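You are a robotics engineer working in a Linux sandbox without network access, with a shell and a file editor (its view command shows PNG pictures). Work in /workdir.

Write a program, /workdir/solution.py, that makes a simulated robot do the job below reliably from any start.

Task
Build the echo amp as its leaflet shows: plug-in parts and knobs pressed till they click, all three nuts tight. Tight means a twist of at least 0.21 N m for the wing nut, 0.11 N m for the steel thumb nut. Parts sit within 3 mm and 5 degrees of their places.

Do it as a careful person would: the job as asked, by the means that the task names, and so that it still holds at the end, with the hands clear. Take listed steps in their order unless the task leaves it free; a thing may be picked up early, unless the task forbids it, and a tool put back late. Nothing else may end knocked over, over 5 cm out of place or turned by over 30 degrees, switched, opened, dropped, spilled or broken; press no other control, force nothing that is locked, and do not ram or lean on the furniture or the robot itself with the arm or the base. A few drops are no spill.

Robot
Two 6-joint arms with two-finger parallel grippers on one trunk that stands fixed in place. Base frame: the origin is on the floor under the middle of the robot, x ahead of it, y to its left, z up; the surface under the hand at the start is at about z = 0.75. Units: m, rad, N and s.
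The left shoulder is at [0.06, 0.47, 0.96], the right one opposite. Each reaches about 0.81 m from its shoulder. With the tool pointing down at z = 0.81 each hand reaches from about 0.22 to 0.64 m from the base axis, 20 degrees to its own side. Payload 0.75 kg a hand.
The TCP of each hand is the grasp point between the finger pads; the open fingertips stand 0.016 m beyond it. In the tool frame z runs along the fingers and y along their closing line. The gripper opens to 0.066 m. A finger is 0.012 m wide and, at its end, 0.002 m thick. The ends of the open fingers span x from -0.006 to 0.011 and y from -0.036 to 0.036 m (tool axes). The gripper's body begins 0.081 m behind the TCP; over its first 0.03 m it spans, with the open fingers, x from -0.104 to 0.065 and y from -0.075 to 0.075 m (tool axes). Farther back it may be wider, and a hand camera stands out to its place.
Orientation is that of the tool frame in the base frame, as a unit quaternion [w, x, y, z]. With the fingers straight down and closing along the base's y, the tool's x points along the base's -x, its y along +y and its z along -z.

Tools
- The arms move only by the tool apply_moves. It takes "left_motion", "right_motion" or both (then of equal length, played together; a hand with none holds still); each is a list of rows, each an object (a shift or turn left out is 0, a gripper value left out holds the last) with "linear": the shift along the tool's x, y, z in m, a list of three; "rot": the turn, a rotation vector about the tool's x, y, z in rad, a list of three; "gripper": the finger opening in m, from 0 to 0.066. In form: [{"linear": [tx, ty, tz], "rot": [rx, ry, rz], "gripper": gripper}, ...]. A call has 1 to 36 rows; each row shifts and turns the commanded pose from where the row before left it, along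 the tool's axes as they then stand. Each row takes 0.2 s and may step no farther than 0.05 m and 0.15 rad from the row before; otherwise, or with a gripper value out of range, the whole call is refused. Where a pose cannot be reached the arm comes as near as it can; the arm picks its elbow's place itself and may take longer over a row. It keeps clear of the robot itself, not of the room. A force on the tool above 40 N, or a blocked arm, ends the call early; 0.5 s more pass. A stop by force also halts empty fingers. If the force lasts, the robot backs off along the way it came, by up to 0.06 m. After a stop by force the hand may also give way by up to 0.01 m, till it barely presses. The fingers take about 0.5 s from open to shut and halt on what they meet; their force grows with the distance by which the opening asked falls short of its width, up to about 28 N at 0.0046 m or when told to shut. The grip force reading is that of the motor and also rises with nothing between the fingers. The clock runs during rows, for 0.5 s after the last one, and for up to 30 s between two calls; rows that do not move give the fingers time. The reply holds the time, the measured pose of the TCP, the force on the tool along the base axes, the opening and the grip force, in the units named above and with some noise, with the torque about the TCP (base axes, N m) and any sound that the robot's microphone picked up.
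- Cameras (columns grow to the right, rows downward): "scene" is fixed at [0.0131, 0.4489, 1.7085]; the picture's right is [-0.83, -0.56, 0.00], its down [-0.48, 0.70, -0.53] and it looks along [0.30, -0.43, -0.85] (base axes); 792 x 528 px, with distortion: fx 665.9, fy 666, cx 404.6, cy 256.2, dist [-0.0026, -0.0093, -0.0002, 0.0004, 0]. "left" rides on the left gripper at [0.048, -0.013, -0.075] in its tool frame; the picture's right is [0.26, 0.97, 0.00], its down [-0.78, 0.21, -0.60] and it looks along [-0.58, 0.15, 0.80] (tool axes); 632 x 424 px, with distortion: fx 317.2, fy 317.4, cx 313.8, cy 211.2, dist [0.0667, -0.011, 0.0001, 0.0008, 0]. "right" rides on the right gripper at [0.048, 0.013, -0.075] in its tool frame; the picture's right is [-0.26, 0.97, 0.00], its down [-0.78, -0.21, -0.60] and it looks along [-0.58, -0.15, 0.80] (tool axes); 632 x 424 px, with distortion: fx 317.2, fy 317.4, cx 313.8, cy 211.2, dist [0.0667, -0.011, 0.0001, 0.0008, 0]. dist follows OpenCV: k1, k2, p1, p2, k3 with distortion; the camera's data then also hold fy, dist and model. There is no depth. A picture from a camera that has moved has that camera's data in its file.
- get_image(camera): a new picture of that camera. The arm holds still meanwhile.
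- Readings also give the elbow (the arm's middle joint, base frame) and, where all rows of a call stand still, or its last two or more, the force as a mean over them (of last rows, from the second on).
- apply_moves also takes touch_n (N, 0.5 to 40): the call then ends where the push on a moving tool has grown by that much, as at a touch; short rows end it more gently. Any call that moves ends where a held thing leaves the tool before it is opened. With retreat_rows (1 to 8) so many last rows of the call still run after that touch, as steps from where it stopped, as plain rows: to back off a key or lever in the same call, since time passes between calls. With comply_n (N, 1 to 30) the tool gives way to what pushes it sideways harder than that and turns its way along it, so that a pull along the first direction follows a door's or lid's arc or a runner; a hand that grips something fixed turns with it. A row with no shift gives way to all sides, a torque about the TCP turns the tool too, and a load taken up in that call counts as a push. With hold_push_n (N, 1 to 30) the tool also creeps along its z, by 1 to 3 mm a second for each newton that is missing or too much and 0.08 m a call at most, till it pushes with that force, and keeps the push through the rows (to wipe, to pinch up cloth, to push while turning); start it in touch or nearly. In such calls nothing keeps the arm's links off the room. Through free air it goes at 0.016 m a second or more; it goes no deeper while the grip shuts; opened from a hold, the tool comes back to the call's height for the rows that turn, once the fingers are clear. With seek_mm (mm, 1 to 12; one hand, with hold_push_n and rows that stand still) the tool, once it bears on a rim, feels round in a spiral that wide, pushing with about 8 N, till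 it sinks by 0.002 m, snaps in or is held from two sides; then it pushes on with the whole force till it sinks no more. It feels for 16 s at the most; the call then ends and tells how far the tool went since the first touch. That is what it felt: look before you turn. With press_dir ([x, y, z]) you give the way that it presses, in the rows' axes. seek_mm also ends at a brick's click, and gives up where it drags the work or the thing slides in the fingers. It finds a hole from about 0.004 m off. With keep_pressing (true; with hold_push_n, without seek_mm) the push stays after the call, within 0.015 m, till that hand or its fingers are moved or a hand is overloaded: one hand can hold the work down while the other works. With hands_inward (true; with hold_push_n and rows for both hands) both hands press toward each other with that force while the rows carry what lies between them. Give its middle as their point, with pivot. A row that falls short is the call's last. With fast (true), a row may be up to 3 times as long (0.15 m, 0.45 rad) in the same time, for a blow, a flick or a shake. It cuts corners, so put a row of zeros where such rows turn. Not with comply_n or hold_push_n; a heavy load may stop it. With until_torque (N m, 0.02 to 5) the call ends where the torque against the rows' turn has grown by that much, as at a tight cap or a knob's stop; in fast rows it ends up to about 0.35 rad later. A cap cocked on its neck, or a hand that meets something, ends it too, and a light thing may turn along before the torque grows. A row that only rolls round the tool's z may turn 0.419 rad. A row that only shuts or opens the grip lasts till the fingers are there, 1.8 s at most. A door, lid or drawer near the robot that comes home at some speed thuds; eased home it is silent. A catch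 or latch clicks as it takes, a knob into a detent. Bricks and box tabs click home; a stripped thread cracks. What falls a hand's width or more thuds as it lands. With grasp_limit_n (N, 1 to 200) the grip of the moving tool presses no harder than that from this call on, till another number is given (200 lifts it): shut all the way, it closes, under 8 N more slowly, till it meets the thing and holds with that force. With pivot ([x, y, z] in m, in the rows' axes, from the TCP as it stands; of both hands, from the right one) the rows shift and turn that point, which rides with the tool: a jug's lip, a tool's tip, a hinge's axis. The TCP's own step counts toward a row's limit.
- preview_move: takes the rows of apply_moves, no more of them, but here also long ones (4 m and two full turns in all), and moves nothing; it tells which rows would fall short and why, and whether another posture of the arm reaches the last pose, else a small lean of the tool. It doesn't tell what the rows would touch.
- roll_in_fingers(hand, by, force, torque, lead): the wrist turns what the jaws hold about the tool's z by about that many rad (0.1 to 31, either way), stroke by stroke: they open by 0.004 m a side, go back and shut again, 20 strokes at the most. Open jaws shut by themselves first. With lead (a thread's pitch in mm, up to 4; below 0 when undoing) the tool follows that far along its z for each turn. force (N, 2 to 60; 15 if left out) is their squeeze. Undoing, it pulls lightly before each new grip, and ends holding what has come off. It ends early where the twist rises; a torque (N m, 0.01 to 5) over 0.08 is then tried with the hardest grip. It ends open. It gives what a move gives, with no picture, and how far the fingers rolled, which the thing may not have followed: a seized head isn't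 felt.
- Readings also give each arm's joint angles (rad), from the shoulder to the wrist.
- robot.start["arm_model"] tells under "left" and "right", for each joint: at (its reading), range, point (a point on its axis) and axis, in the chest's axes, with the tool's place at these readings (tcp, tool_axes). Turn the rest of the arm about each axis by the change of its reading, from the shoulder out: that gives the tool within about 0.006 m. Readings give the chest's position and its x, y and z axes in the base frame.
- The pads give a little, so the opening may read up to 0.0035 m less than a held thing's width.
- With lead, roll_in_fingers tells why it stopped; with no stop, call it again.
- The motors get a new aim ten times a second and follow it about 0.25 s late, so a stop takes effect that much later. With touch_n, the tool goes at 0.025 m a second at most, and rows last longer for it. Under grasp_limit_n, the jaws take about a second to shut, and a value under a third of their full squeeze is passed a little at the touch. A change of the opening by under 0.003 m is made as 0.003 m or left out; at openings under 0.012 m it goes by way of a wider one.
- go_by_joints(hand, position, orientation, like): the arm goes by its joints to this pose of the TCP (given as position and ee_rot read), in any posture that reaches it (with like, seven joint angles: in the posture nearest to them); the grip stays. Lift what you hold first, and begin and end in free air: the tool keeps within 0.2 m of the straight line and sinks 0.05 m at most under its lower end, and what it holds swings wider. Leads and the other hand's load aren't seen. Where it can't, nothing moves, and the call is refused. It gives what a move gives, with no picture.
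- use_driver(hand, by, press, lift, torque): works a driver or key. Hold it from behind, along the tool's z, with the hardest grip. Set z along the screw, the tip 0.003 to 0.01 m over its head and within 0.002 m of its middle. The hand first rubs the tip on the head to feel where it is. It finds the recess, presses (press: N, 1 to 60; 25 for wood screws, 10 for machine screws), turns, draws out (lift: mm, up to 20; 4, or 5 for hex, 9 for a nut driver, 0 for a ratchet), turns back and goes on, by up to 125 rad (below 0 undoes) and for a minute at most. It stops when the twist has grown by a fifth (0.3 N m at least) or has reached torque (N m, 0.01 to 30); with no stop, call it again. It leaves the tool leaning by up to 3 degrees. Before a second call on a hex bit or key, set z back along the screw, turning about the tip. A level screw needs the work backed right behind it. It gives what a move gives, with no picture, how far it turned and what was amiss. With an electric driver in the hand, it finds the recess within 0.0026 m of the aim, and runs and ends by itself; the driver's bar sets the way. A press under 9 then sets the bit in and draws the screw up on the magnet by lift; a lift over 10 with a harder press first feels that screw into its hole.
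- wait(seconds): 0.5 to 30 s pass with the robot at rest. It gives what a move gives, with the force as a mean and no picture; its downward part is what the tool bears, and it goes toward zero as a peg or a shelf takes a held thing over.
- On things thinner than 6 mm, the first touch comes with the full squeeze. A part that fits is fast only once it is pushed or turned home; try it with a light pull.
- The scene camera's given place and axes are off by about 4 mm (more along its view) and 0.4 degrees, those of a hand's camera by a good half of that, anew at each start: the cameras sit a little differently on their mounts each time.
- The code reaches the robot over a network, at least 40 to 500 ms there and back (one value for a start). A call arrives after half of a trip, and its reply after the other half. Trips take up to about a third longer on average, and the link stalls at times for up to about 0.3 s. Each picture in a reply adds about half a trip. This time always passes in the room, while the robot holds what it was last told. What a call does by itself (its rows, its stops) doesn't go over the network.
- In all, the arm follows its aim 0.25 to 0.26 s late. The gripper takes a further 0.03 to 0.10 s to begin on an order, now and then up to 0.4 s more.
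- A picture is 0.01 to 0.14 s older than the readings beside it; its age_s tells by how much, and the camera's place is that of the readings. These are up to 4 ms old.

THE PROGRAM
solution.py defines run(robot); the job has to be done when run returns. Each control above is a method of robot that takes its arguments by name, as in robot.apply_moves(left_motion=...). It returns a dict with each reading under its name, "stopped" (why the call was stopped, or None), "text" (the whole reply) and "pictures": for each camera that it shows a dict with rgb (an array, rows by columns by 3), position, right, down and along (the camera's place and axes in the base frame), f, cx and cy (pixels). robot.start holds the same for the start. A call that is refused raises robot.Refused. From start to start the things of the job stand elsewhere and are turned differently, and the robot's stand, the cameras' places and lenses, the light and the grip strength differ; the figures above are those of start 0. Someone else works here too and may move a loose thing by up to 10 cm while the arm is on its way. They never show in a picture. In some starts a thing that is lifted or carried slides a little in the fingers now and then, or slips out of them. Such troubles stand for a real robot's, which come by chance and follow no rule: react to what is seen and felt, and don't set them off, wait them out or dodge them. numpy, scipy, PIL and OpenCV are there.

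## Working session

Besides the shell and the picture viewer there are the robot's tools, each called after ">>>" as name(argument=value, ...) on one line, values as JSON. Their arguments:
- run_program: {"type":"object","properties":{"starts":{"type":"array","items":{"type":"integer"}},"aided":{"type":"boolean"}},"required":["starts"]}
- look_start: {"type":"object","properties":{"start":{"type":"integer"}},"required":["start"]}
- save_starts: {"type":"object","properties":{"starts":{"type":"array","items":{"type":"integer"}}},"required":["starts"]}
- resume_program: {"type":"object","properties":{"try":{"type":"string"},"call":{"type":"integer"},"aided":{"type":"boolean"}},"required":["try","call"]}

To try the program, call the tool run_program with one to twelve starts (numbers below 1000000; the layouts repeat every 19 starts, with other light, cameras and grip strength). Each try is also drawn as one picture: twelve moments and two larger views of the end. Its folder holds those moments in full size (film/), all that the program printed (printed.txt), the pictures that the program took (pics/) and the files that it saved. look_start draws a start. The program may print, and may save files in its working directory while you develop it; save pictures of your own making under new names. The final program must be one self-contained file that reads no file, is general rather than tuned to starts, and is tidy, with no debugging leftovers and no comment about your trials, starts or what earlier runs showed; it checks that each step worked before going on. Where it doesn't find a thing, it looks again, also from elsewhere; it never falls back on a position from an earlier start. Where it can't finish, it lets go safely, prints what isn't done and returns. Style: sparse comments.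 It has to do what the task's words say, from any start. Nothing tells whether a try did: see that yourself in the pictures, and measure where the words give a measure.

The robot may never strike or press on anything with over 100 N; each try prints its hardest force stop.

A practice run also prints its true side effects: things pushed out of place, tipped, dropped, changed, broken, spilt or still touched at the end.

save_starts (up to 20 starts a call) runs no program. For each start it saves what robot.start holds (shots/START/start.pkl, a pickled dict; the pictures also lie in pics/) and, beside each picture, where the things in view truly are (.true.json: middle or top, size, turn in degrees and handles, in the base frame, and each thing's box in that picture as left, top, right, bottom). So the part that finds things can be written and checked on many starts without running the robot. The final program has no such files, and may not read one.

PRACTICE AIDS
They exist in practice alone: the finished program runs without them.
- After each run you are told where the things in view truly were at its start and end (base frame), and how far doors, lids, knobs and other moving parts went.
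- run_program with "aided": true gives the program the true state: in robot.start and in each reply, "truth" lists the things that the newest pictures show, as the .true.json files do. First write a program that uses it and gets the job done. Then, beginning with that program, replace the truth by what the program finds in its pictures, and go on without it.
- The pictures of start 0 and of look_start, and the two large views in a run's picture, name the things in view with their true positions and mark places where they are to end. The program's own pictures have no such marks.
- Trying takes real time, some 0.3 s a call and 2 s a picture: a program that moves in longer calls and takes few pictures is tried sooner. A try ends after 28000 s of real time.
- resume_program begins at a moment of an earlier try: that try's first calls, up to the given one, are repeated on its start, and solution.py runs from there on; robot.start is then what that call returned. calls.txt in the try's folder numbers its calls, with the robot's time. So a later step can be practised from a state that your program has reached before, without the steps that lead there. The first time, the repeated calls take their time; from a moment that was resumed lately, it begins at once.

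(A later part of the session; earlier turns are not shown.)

```bash
cd /workdir/dev; sed -n 1,330p src/p8_world.py
```

```text
# ---------------------------------------------------------------- the table and its things

LYING = np.diag(np.r_[1, 1, 0.3, 0.6 * DEG, 0.6 * DEG, 3 * DEG] ** 2)
PROPPED = spread((1, 1, 3), (2, 2, 3))
ASKEW = spread(3, 5)
UNCALIBRATED = spread((15, 15, 12), (4, 4, 6))
ROUGH = spread((6, 6, 1.5), (0.5, 0.5, 8))
SLIPPED = spread((3, 3, 3), (5, 5, 3))
NUDGED = spread((4, 4, 0.3), (0.5, 0.5, 6))
JOLTED = spread((0.7, 0.7, 0), (0, 0, 0.25))
SHOVED = spread((4, 4, 0), (0, 0, 2))
SET_DOWN = spread((1.5, 1.5, 0.3), (0.4, 0.4, 3))
HAULED = spread((3, 3, 1), (0.1, 0.1, 2))
SEATED = spread((0.6, 0.6, 0.2), (0.25, 0.25, 1))
THREADED = spread((0.3, 0.3, 0.5), (0.3, 0.3, 1))
REGRASP = 3.0
LARGE_MARKS, SMALL_MARKS = (HOOD, MAIN, CHASSIS), (TONE, NUT, KNOB)
IN_HAND = spread((1.5, 0.6, 1.0), (1, 2, 1.5))
FINGERS = {side: finger_shape(side, 0) for side in (-1, 1)}
FINGER_COVERS = {side: finger_shape(side, 1.0) for side in (-1, 1)}


class Thing(Frame):
    def __init__(self, kalman, kind, T, cov):
        super().__init__(kalman, None, T, cov)
        self.kind, self.shape, self.name, self.mounted = kind, kind.shape, kind.name, kind is CHASSIS
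        self.top_known, self.two_way = kind.badge is None, kind.lies or tilt_of(T) > 1
        self.regrasps, self.askew, self.fit = 0, False, None

    @property
    def middle(self):
        return apply(self.T, self.shape.middle)

    @property
    def perched(self):
        return not self.parent and self.kind.perch > 2 and self.place[Z] > TABLE_Z + 2 and tilt_of(self.T) < 0.3


class Site:
    """Where a part belongs: on which other site, how high above its seat it enters, and which points must line up."""

    def __init__(self, kind, under, place, entry=0.0, keys=((0, 0, 0),), play=0.6, clicks=False, torque=0.0):
        self.kind, self.under, self.local, self.entry = kind, under, pose(place), entry
        self.keys, self.play, self.clicks, self.torque = np.array(keys, float), play, clicks, torque
        self.part, self.arm, self.done = None, None, False

    @property
    def base(self):
        return self.under.part

    @property
    def T(self):
        return (self.base or self.under).T @ self.local

    def miss(self, thing):
        """How far the thing's key points are off sideways, and how high above the seat."""
        off = apply(inverse(self.T) @ thing.T, self.keys) - self.keys
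        return norm(off[:, :2]).max(), off[:, Z].mean()

    def adopt(self, part, height, cov):
        """From now on the part rides on the amp, so high above its seat."""
        self.part, part.mounted = part, True
        part.reset(self.base, self.local @ pose((0, 0, height), about(Z, yaw_of(inverse(self.T) @ part.T))), cov)

    def disown(self):
        """Counts the part as loose again."""
        self.part.attach(None)
        self.part.mounted, self.part = False, None


def leaflet(chassis):
    """The sites in the order of the leaflet's steps."""
    def socket(kind, x, y, *_, **options):
        return Site(kind, main, (x, y, 1.6), 4.7, clicks=True, **options)

    root = Site(CHASSIS, None, (0, 0, 0))
    root.part = chassis
    tone = Site(TONE, root, (0, -46, 30), 8.5, [(-71, 6, 0), (71, 6, 0)], 0.8)
    main = Site(MAIN, root, (34, 30, 17.1), 8.5, [(-53, -22, 0), (53, -22, 0)], 0.8)
    return [Site(RING, root, (*POST, 7), 46), Site(DISC, root, (*POST, 33), 20),
            Site(WING, root, (*POST, 41.7), 11.3, torque=0.21), tone, main,
            socket(FUSE, *SOCKETS["fuse"]), socket(RELAY, *SOCKETS["relay"]), *(socket(CAP, *at) for at in CAP_SOCKETS),
            socket(SINK, *SOCKETS["sink"], keys=[(-20, 0, 0), (20, 0, 0)]),
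            socket(BLUE_MODULE, *SOCKETS["blue"]), socket(RED_MODULE, *SOCKETS["red"]),
            Site(HOOD, root, (0, 0, 7), 15.4, [(*at, 0) for at in STUDS], 0.9),
            *(Site(NUT, root, (*at, 61), 11, torque=0.11) for at in STUDS),
            *(Site(KNOB, tone, (x, 0, 33), 11, clicks=True) for x, _ in SHAFTS)]


class World:
    """The table with its things, as far as the cameras have shown them."""

    def __init__(self, robot):
        self.robot, self.kalman, self.things = robot, Filter(), []
        self.arms = [Arm(robot, self.kalman, name) for name in HANDS]
        self.ground, self.searched = np.full(Room.SIZE, TABLE_Z, np.float32), PLAN[..., X] < 660
        self.sites, self.origins, self.lost, self.counts, self.in_vain, self.amp_seen = [], {}, {}, 0, 0, False

    @property
    def chassis(self):
        return self.things[0]

    def other(self, arm):
        return self.arms[arm is self.arms[0]]

    def add(self, kind, T, cov):
        self.things.append(Thing(self.kalman, kind, T, cov))
        return self.things[-1]

    def forget(self, thing):
        """Strikes a loose thing off, so that it is looked for anew."""
        self.things.remove(thing)
        self.lost[thing.kind] = thing.place

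    def lose(self, thing, how):
        if not thing.mounted:
            self.forget(thing)
        raise Failed(f"the {thing.name} {how}")

    def all_of(self, kind):
        return [thing for thing in self.things if thing.kind is kind]

    def loose(self):
        return [thing for thing in self.things if not thing.mounted and not thing.parent]

    def on_amp(self, thing):
        points = apply(inverse(self.chassis.T) @ thing.T, thing.shape.points)
        return (np.abs(points[:, :2]) < CHASSIS.shape.high[:2] - 5).all(1).any()

    def bodies(self, without=()):
        return [(thing.shape, thing.T) for thing in self.things if thing not in without]

    def room(self, without=()):
        return Room(self.ground, [(t.shape, t.T) for t in self.things if t not in without and t.parent not in self.arms])

    def view(self, arm, picture=None):
        picture = picture or arm.picture()
        tool = inverse(arm.camera.local)
        own = [(FINGER_COVERS[side], tool @ pose((0, side * arm.gap / 2, 0))) for side in (-1, 1)]
        return View(picture, arm.camera.T, own, arm.gain)

    def fit(self, view, H, shape, T, others, doubt=0):
        cov = self.kalman.doubt(H) + doubt
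        J = view.jacobian(apply(T, shape.middle)[None], T[:3, 3])[0]
        reach = min(3 * np.sqrt(np.linalg.eigvalsh(J @ cov @ J.T).max()), 45)
        return view.track(shape, T, cov, others, reach if reach > 4 else 0)

    def accept(self, view, arm, H, T, fit, floor):
        soften = np.linalg.inv(np.eye(6) + fit.info @ floor)
        self.kalman.update(H, soften @ fit.info, soften @ (fit.info @ twist_between(T, fit.T) + fit.pull))
        view.camera = arm.camera.T

    def measure(self, view, arm, thing, doubt=None, least=0.55):
        """Fits a known thing to the picture and, if it matches, learns from that. With doubt, it may have shifted."""
        if not view.shows(thing.middle, thing.shape.radius):
            return False
        T, others = thing.T, [(t.shape, t.T) for t in self.things if t is not thing]
        if thing.kind in (BLUE_MODULE, RED_MODULE) and thing.perched:
            others.append((RACK, T))
        H = thing.against(arm.camera)
        mover = self.chassis if doubt is SHOVED else thing
        fit = self.fit(view, H, thing.shape, T, others)
        if doubt is not None and fit.share < 0.9:
            A = lever(mover.place, thing.place)
            fits = [self.fit(view, H, thing.shape, T, others, A @ doubt @ A.T)]
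            fits += [view.track(thing.shape, T, self.kalman.doubt(H) + doubt, others, start=raised(T, -sag))
                     for sag in (0, 4, 8, 12) if thing is arm.held]
            if thing.kind is WING:
                fits += [view.track(thing.shape, swivelled(T, thing.shape, turn * DEG), self.kalman.doubt(H) + doubt, others)
                         for turn in range(-84, 85, 14) if turn]
            elif thing is arm.held and arm.hold.fine >= MAKESHIFT:
                fits += [self.fit(view, H, thing.shape, swivelled(T, thing.shape, turn * DEG), others, doubt)
                         for turn in (-28, -14, 14, 28)]
            wider = max(fits, key=lambda fit: fit.share * min(fit.count, 30))
            if wider.share > max(fit.share + 0.08, 0.55) and wider.count > 60 * (doubt is SHOVED):
                fit = wider
        thing.fit = fit
        if fit.share < (0.4 if thing is arm.held else least) or fit.count < 15:
            return False
        step = twist_between(T, fit.T)
        surprise = (step @ fit.info @ step - 2 * np.trace(fit.info @ self.kalman.doubt(H))) / fit.count - 0.7
        if doubt is not None and surprise > 0:
            mover.loosen(doubt * min(surprise / 25, 1))
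        size, ray = thing.shape.radius, thing.middle - view.camera[:3, 3]
        floor = spread(0.12, 0.15 / size / DEG)
        floor[:3, :3] += np.outer(ray, ray) * ((0.5 if thing is arm.held else 0.2) / size) ** 2
        self.accept(view, arm, H, T, fit, floor)
        return True

    def measure_fingers(self, arm, picture=None):
        view = self.view(arm, picture)
        view.own = []
        for side in (-1, 1):
            T = arm.T @ pose((0, side * arm.gap / 2, 0))
            H = arm.against(arm.camera, T[:3, 3])
            fit = self.fit(view, H, FINGERS[side], T, [])
            if fit.share > 0.6:
                self.accept(view, arm, H, T, fit, spread(0.3, 0.3))

    def bearings(self, view, arm, but=None):
        """Measures parts of the amp, which may have slid as a whole. Tells whether one was seen."""
        seen = False
        for kind in LARGE_MARKS + SMALL_MARKS:
            for mark in self.all_of(kind):
                if mark.mounted and mark is not but:
                    seen |= self.measure(view, arm, mark, SHOVED if kind in LARGE_MARKS and not seen else None)
        return seen

    def look(self, arm, thing, doubt=None, at_amp=False):
        """Measures a thing in a new picture, and the amp too if asked. Tells whether the thing was seen."""
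        view = self.view(arm)
        self.amp_seen = at_amp and self.bearings(view, arm, thing)
        return self.measure(view, arm, thing, doubt)

    def recall(self, shot):
        """The view of an earlier picture, from where its camera is now believed to have been."""
        arm, reply, picture = shot
        arm.take_in(reply)
        arm.moved_to(camera_pose(picture) @ inverse(arm.mount))
        return self.view(arm, picture)

    def scans(self, shots, without=()):
        return [Scan(self.recall(shot), self.bodies(without)) for shot in shots]

    def sightings(self, shots):
        """Guesses at the chassis in single pictures of an arm whose errors are still unknown, the best first."""
        found = []
        for shot in shots:
            scan = Scan(self.recall(shot), [])
            found += [(merit, T, shot) for merit, T in find([scan], CHASSIS, CHASSIS.usual, PLAN[..., X] < 640, 2, UNCALIBRATED)[:1]]
            if found and found[-1][0] > 1.25:
                break
        return sorted((guess for guess in found if guess[0] > 0.75), key=lambda guess: -guess[0])

    def anchor(self, shots):
        """Finds the chassis, and by it the arms' largest errors."""
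        found = [self.sightings([shot for shot in shots if shot[0] is arm]) for arm in self.arms]
        pairs = [(a, b) for a, b in itertools.product(*found) if norm(twist_between(a[1], b[1]) * (1, 1, 1, 0, 0, 250)) < 120]
        if not pairs:
            raise Failed("the chassis is not in sight")
        pair = max(pairs, key=lambda pair: pair[0][0] + pair[1][0])
        chassis = self.add(CHASSIS, CHASSIS.resting(pair[0][1]), spread((60, 60, 1), (0.1, 0.1, 20)))
        for _, T, shot in pair:
            view, arm = self.recall(shot), shot[0]
            H = chassis.against(arm.camera)
            fit = view.track(chassis.shape, chassis.T, self.kalman.doubt(H), start=T)
            self.accept(view, arm, H, chassis.T, fit, spread(1, 0.5))
        self.study(shots, chassis)

    def study(self, shots, thing):
        """Measures a thing in all these pictures, the surest ones first."""
        for least in (0.8, 0.7, 0.55):
            shots = [shot for shot in shots if not self.measure(self.recall(shot), shot[0], thing, least=least)]

    def candidates(self, shots, scans, kind):
        """Guesses at things of a kind, as merit, pose and doubt. Near where one was lost, it may have fallen anyhow."""
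        cov, tips = (PROPPED if kind is TONE else LYING) + ROUGH, kind in self.lost and kind.shape.radius > 25
        count = KIT[kind] - len(self.all_of(kind))
        found, guesses = find(scans, kind, kind.usual, self.searched, count + 2, cov), []
        if kind in self.lost:
            near, loose = norm(PLAN - self.lost[kind][:2]) < 160 + 80 * self.in_vain, self.loose()
            over_amp = [Scan(self.recall(shot), [(t.shape, t.T) for t in loose], self.bodies(loose)) for shot in shots]
            for rest in kind.rests:
                found += find(scans, kind, kind.poses([rest]), near & self.searched, count + 1, cov)
                if tips:
                    guesses += [(merit - 0.08, T, ASKEW) for merit, T in find_askew(over_amp, kind, rest, near, ASKEW)]
        for merit, T in found:
            rest = kind.resting(T)
            tipped = tips and norm(apply(T - rest, kind.shape.points)).max() > 6
            guesses.append((merit, T, ASKEW) if tipped else (merit, rest, cov - ROUGH * (0, 0, 1, 1, 1, 0)))
        return guesses

    def discover(self, shots, scans, kind, guesses):
        """Adds the missing things of a kind, from the guesses that are good enough."""
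        count, grey = KIT[kind] - len(self.all_of(kind)), np.ptp(kind.shape.colour[:3]) < 20
        least = np.clip(1.07 - 0.07 * self.in_vain, 0.8, 1.0 if grey else 0.85)
        print("|" + kind.name[:4], end="")  # DEV
        for merit, T, cov in sorted(guesses, key=first, reverse=True):
            middle = apply(T, kind.shape.middle)
            if all(norm(middle - thing.middle) > 12 for thing in self.things):  # DEV
                print(f" {merit:.2f}" + "a" * (cov is ASKEW) + "*" * int(count and merit > least), end="")  # DEV
            if count and merit > least and all(norm(middle - thing.middle) > 12 for thing in self.things):
                count -= 1
                thing = self.add(kind, T, cov)
                thing.askew = cov is ASKEW
                self.study([shots[k] for k in best_scans(self.scans(shots, self.things) if thing.askew else scans, kind.shape, T, 3)]
                           if kind.shape.radius < 50 else shots, thing)
                for scan in scans:
                    scan.leave_out([(thing.shape, thing.T)])

    def chart(self, scans, earlier):
        """Maps what stands on the table besides the kit. Earlier tours tell about the cells that show badly now."""
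        self.counts = tally(scans) + 0.3 * earlier
        heights = relief(*self.counts, self.bodies())
        self.searched = (heights >= TABLE_Z) & (heights <= TABLE_Z + CLUTTER) & (PLAN[..., X] > TABLE_EDGE - 10)
        cells = [np.clip((Room.CORNER[k] + np.arange(Room.SIZE[k]) - PLAN[0, 0, k]) / PACE + 0.5, 0, PLAN.shape[k] - 1)
                 for k in (X, Y)]
        self.ground = heights[np.ix_(*(axis.astype(int) for axis in cells))]
        for thing in self.things:
            if thing.perched:
                Room.stamp(self.ground, apply(thing.T, thing.shape.footprint(-6 if thing.kind is MAIN else 4)))

    def confirm(self, shots, scans, thing, least=0.6):
        """Tells whether the best pictures show the thing where it is believed to be."""
        seen = [self.measure(self.recall(shots[k]), shots[k][0], thing, SHOVED if thing.mounted else SET_DOWN, least)
                for k in best_scans(scans, thing.shape, thing.T, 4)]
        print("   unconfirmed", thing.name, seen) if 2 * sum(seen) < len(seen) else None  # DEV
        return 2 * sum(seen) >= len(seen)

    def track_down(self, shots, scans, mark):
        """Finds the amp again by one of its parts, after it has been shoved."""
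        chassis, before = self.chassis, self.chassis.T
        for _, T in find(scans, mark.kind, mark.kind.usual, norm(PLAN - mark.middle[:2]) < 200, 3, PROPPED + ROUGH):
            T = T if T[:3, X] @ before[:3, X] > 0 else swivelled(T, mark.shape)
            chassis.reset(None, CHASSIS.resting(T @ inverse(mark.T) @ chassis.T), HAULED)
            self.study(shots, mark)
            if self.confirm(shots, scans, mark):
                return
        chassis.reset(None, before, HAULED)

    def review(self, shots):
        """Makes sure of the amp, and forgets the loose things that are no longer where they were."""
        for shot in shots:
            self.bearings(self.recall(shot), shot[0])
        loose, scans = self.loose(), self.scans(shots, self.things)
        mark = next(mark for kind in LARGE_MARKS for mark in self.all_of(kind) if mark.mounted)
        if not self.confirm(shots, scans, mark):
            if len(loose) == len(self.things) - 1:
                return self.things.clear()
            self.track_down(shots, scans, mark)
```

```bash
cd /workdir/dev; sed -n 95,375p src/p9_bench.py
```

```text
        arm.land(raised(goal(), 14))
        check(0.42)
        if arm.opening < width + 11 and width < 50:
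            self.settle(arm, raised(goal(), 7), 0.8, 1.5)
            arm.sink(arm.place[Z] - goal()[Z, 3])
            print("   tight", thing.name, (arm.place - goal()[:3, 3]).round(1))  # DEV
        else:
            self.settle(arm, goal(), 1.0, 0.8)
        off = twist_between(np.eye(4), inverse(arm.T) @ goal())
        arm.grip(0, grip.gentle)
        if not max(width - 4.5 if grip.fine < MAKESHIFT else 0, 0.55 * width) < arm.gap < width + 2:
            raise Failed(f"the grip missed the {thing.name}")
        if thing.kind not in self.origins or not (thing.askew or self.on_amp(thing)):
            self.origins[thing.kind] = thing.T
        thing.reset(arm, nudged(np.eye(4), off * (1, 0, 1, 0, 1, 0)) @ inverse(grip.T), IN_HAND)
        arm.held, arm.load, arm.hold, thing.askew = thing, thing.kind.weight, grip, False

    def check_grip(self, arm, at_amp=False):
        """Measures how the held thing lies in the fingers."""
        thing = arm.held
        seen = self.look(arm, thing, SLIPPED, at_amp)
        slid = norm(apply(thing.local @ arm.hold.T, PINCH) - PINCH)
        print("   slid", round(slid, 1), round(arm.gap, 1)) if slid > 3 else None  # DEV
        if not seen or slid > 7 or arm.gap < 0.5 * arm.hold.width:
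            raise Failed(f"the {thing.name} is not in the fingers as it was")

    def let_go(self, arm, parent):
        thing, arm.held, arm.load = arm.held, None, 0.0
        thing.attach(parent)
        arm.grip(self.room([thing]).opening(arm.T, arm.hold))
        arm.rise(35)

    def set_down(self, arm, T, checked=True):
        thing = arm.held

        def goal(height):
            return raised(T @ inverse(thing.local), height)

        self.travel(arm, goal(25))
        if checked:
            self.check_grip(arm)
        arm.land(goal(4))
        arm.sink(thing.place[Z] - T[Z, 3] + (1 if arm.hold.fine < MAKESHIFT else -0.5))
        self.let_go(arm, None)
        thing.reset(None, T, SET_DOWN)
        if not self.look(arm, thing, doubt=NUDGED):
            self.lose(thing, "did not stay as it was set down")

    def refuge(self, arm):
        """Where to put down what the hand carries: a small thing on a bare spot, a large one where it came from."""
        thing, room = arm.held, self.room()
        poses, cramped = self.spots(room, thing, thing.place)
        poses = poses[:, None] @ thing.kind.turns
        costs = grasp_costs(room, arm, poses @ inverse(thing.local), arm.hold.width, 0.3) + cramped[:, None] + tilt_of(poses)
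        if thing.shape.radius > 35 or np.isinf(costs).all():
            return self.origins[thing.kind]
        return poses[np.unravel_index(costs.argmin(), costs.shape)]

    def free(self, arm):
        """Puts down what the hand carries, opens it and lifts it clear."""
        thing = arm.held
        for _ in range(2):
            with suppress(Failed):
                arm.pause()
                if arm.held and not thing.mounted and arm.gap > 1.5:
                    arm.rise(25)
                    self.set_down(arm, self.refuge(arm), checked=False)
        if arm.held and thing.mounted:
            thing.attach(None if thing is self.chassis else self.chassis)
        elif arm.held:
            self.forget(thing)
        arm.held, arm.load = None, 0.0
        with suppress(Stopped):
            arm.grip(min(arm.gap + 10, 66))
            arm.rise(45)

    def drag(self, arm, goal):
        """Pulls what the hand grips along the table till the tool is at the goal."""
        lead = np.zeros(6)
        for _ in range(10):
            way = twist_between(arm.T, goal)
            if norm(way[:2]) < 5:
                break
            q = arm.joints(nudged(arm.T, way * min(1, 20 / norm(way[:2]))))
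            arm.go(q + lead)
            lead = np.clip(lead + 0.6 * (q - arm.exact_joints()), -0.1, 0.1)
        arm.go(arm.exact_joints())

    def haul(self, chassis, goal):
        """Slides the chassis over the table."""
        costs = self.costs(self.room([chassis]), CHASSIS, [chassis.T, goal], 0.3).sum(0)[..., 0]
        a, g = np.unravel_index(costs.argmin(), costs.shape)
        if np.isinf(costs.min()):
            raise Failed("the chassis is out of reach")
        arm = self.arms[a]
        self.take(arm, chassis, CHASSIS.grips[g])
        for _ in range(8):
            chassis.loosen(NUDGED / 4 + IN_HAND / 4)
            way = twist_between(chassis.T, goal) if self.look(arm, chassis, doubt=NUDGED) else np.zeros(6)
            print("   haul", arm.name, way[:3].round(), (way[3:] / DEG).round(1), round(arm.gap, 1))  # DEV
            if norm(way[:2]) < 7:
                break
            self.drag(arm, nudged(chassis.T, way * min(1, 45 / norm(way[:2]))) @ inverse(chassis.local))
        self.let_go(arm, None)
        chassis.reset(None, CHASSIS.resting(chassis.T), HAULED)
        if not self.look(arm, chassis, doubt=NUDGED):
            raise Failed("the chassis is not where it was left")

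    def spots(self, room, thing, goal):
        """Poses in which to set a thing down, for either arm and between the two, and how cramped they are."""
        if thing.kind is HOOD and self.on_amp(thing):
            return self.origins[HOOD][None], np.zeros(1)
        grid = np.array([(x, y, TABLE_Z) for x in range(290, 640, 10) for y in range(-520, 530, 10)])
        sole, large = thing.shape.footprint(0, 10), thing.shape.radius > 50
        free = np.max([room.free_radius(grid[:, None] + apply(T, sole)).min(1) for T in YAWS[:12]], 0)
        far = np.array([norm(grid[:, :2] - arm.shoulder[:2]) for arm in self.arms])
        detour = norm(grid - thing.place) + norm(grid - goal)
        merits = [np.minimum(free, 90) - 0.5 * np.maximum(np.abs(d - 420) - 50, 0) - 0.05 * detour for d in far]
        merits += [np.minimum(free, 40) - 0.5 * np.maximum(far[k], 650) - np.maximum(far[1 - k], 560) for k in (0, 1)]
        merits += [np.minimum(free, 55) - np.maximum(far.max(0), 570)]
        chosen, left = [], free > 12
        for merit in merits * (4 if large else 2):
            if left.any():
                chosen.append(np.where(left, merit, -np.inf).argmax())
                left &= norm(grid - grid[chosen[-1]]) > 25
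        kind, tilt = thing.kind, tilt_of(thing.T)
        rests = [rest for rest in kind.rests if tilt_of(rest) < 2.5] if kind.lies or tilt > 1 else kind.rests[:1]
        poses = kind.poses(rests + [kind.flip] * int(tilt > 2.5) + kind.teeters * int(tilt > 1))
        poses = shifted(poses, grid[chosen, None]).reshape(-1, 4, 4)
        free = room.free_radius(placed(poses, sole if thing.kind is HOOD else thing.shape.points)).min(1)
        return poses[free > 10], np.maximum(50 - free[free > 10], 0) / 20

    def costs(self, room, kind, poses, lean_cost, askew=False):
        """Grasp costs by pose, arm, grip and symmetric turn of the part."""
        poses, costs = np.reshape(poses, (-1, 1, 1, 4, 4)), []
        for batch in np.array_split(poses, len(poses) * len(kind.turns) * len(kind.tools) // 30000 + 1):
            tools = batch @ kind.turns @ kind.tools[:, None]
            costs.append(np.stack([grasp_costs(room, arm, tools, kind.widths[:, None], lean_cost, askew) for arm in self.arms], 1))
        grazes = (kind is TONE) * (kind.fines < MAKESHIFT)[:, None] * (tilt_of(poses[:, None]) > 1)
        return np.concatenate(costs) + kind.fines[:, None] + 25 * grazes

    def plan(self, thing, site, without=()):
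        """The arm and grip to take a thing with and where to set it down first, if any. With no site, it is put aside."""
        kind, room, toll = thing.kind, self.room([thing, *without]), REGRASP * (1 + thing.regrasps / 2)
        here = self.costs(room, kind, thing.T, 0.3, thing.askew)[0]
        here = here if np.isfinite(here).any() else self.costs(room, kind, thing.T, 0.3, True)[0]
        direct = np.full(here.shape[:2], np.inf)
        if site:
            direct = self.costs(room, kind, site.T, 1e3 if site.torque else 2.0)[0].min(-1)
            direct[:, kind.fines >= MAKESHIFT] = np.inf
        onward = direct
        if (here.min(-1) + direct).min() > toll:
            poses, cramped = self.spots(room, thing, site.T[:3, 3] if site else thing.place)
            there = self.costs(room, kind, poses, 0.3) + cramped[:, None, None, None] / 2
            detour = norm(poses[:, :3, 3] - thing.place) / 400
            for _ in range(4):
                beyond = (there.min(-1) + onward).min((1, 2)) if site else detour
                through = there + toll + beyond[:, None, None, None]
                onward = np.minimum(direct, through.min((0, 3), initial=np.inf))
        total = here + onward[..., None]
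        a, g, turn_index = np.unravel_index(total.argmin(), total.shape)
        if total.min() > 100:
            return None
        stop = None
        if direct[a, g] > onward[a, g]:
            k, other_turn = np.unravel_index(through[:, a, g].argmin(), through[:, a, g].shape)
            stop = poses[k] @ kind.turns[other_turn]
        self.total = total.min()  # DEV
        return self.arms[a], g, kind.turns[turn_index], stop

    def ease(self, thing, without=(), ghosts=()):
        """The cost of the best grip on a thing where it lies, as if other things were gone or were there."""
        room = Room(self.ground, self.bodies([thing, *without]) + list(ghosts))
        return self.costs(room, thing.kind, thing.T, 0.3, thing.askew).min()

    def clear_away(self, things, areas, waiting=()):
        """Puts things aside, off the areas that these sets of points span."""
        ground = self.ground.copy()
        for area in areas:
            Room.stamp(self.ground, area * (1, 1, 0) + (TABLE_Z + 0.5) * UP)
        try:
            for thing in things:
                self.lift(thing, None, waiting)
        finally:
            self.ground = ground

    def make_way(self, hood, T, waiting=()):
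        """Puts aside the loose things that the hood would put out of reach at T."""
        near = [thing for thing in self.loose() if thing not in (hood, *waiting) and norm(thing.place - T[:3, 3]) < 220]
        near = [thing for thing in near if self.ease(thing, [hood], [(hood.shape, T)]) > 5 and not thing.perched]
        self.clear_away([thing for thing in near if not waiting or self.plan(thing, None)],
                        [apply(T, hood.shape.footprint(30))], waiting)

    def unblock(self, thing, site, waiting):
        """Moves the loose things that keep the hand from a thing, or that lie where it has to be set down."""
        others = [other for other in self.loose() if other not in (thing, *waiting) and not other.perched]
        small = [other for other in others if other.kind is not HOOD]
        way = self.plan(thing, site, small) or self.plan(thing, site, others)
        if not way:
            return
        _, g, turned, stop = way
        hand = apply(thing.T @ turned @ thing.kind.tools[g], np.r_[BODY_POINTS, SHANK_POINTS * (1, 2, 1), SHANK_POINTS * (1, -2, 1)])
        areas = [np.r_[hand[hand[:, Z] < TABLE_Z + 100], thing.middle + 50 * YAWS[:, :3, X]]]
        areas += [] if stop is None else [apply(stop, thing.shape.footprint(20 if thing.kind is HOOD else 40))]
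        taken = np.zeros(Room.SIZE, np.float32)
        for area in areas:
            Room.stamp(taken, area)
        for other in sorted(others, key=lambda other: (other.kind is HOOD, norm(other.place - thing.place))):
            if taken[Room.cells(apply(other.T, other.shape.points))].any():
                self.clear_away([other], areas, (thing, *waiting))
                if self.plan(thing, site):
                    return

    def lift(self, thing, site, waiting=()):
        """Picks a thing up and, if it needs another grip, sets it down. Returns the arm that still holds it."""
        if not self.plan(thing, site):
            self.unblock(thing, site, waiting)
        if not thing.top_known and 1 < tilt_of(thing.T) < 2.5:
            self.find_top(thing)
        way = self.plan(thing, site)
        if way and thing.kind is HOOD and way[-1] is not None and not self.on_amp(thing):
            self.make_way(thing, way[-1], (thing, *waiting))
            way = self.plan(thing, site)
        if not way:
            raise Failed(f"no way to bring the {thing.name} to its place")
        arm, g, turned, stop = way
        print("PLAN", thing.name, arm.name, "grip", g, thing.kind.widths[g], "tilt", round(180 - tilt_of(thing.T @ turned @ thing.kind.tools[g]) / DEG), "at", thing.place.round(), "stop", None if stop is None else (stop[:3, 3].round(), round(tilt_of(stop) / DEG)), round(self.total, 1))  # DEV
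        thing.local, grip = thing.local @ turned, thing.kind.grips[g]
        if stop is None and thing.shape.radius > 50:
            self.travel(arm, raised(site.T @ grip.T, 45), 66)
            if not self.bearings(self.view(arm), arm):
                raise Failed("the amp is not where it was")
        self.take(arm, thing, grip)
        arm.rise(20)
        self.check_grip(arm)
        if stop is None:
            return arm
        self.set_down(arm, stop)
        thing.regrasps += 1
        return None

    def fetch(self, thing, site):
        """Gets the thing into a hand that can bring it to its site. Returns that arm."""
        for _ in range(7):
            hides_amp = thing.kind is HOOD and self.on_amp(thing)
            arm = self.lift(thing, None if hides_amp else site)
            if arm:
                return arm
        raise Failed(f"the {thing.name} could not be regrasped")

    def enter(self, arm, site):
        """Lines the held part up over its site and lowers it in, feeling around if it does not go."""
        thing = arm.held
        tools = site.T @ site.kind.turns @ inverse(thing.local)
        joints, spare = joints_for(shifted(tools, -arm.shoulder))
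        awkward = np.minimum(grasp_costs(self.room(), arm, tools, arm.hold.width, 1.0), 50) + np.maximum(14 - spare, 0)
        site.local = site.local @ site.kind.turns[(awkward + 0.1 * np.abs(joints[:, 5] + 1.5 * (site.torque > 0))).argmin()]

        def goal(height, side=0):
            return shifted(site.T @ inverse(thing.local), side + (site.entry + height) * UP)

        def sunk():
            return site.entry - site.miss(thing)[1]

        for height in (60 if thing.kind is HOOD else 25, 70):
            self.travel(arm, goal(height))
            self.check_grip(arm, True)
            if self.amp_seen or thing.shape.radius > 50:
                break
        else:
            raise Failed("the amp is not where it was")
        bias = np.zeros(3)
        for attempt in range(10):
            side = 0.45 * np.sqrt(max(attempt - 1, 0)) * about(Z, 2.4 * attempt)[:, X]
            for landing in range(5):
                arm.land(goal(3, side + bias))
                if not landing:
                    self.check_grip(arm, True)
                off = apply(thing.T, site.keys) - apply(goal(3, side + bias) @ thing.local, site.keys)
                if norm(off[:, :2]).max() < site.play * (1 + landing / 5):
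                    break
```

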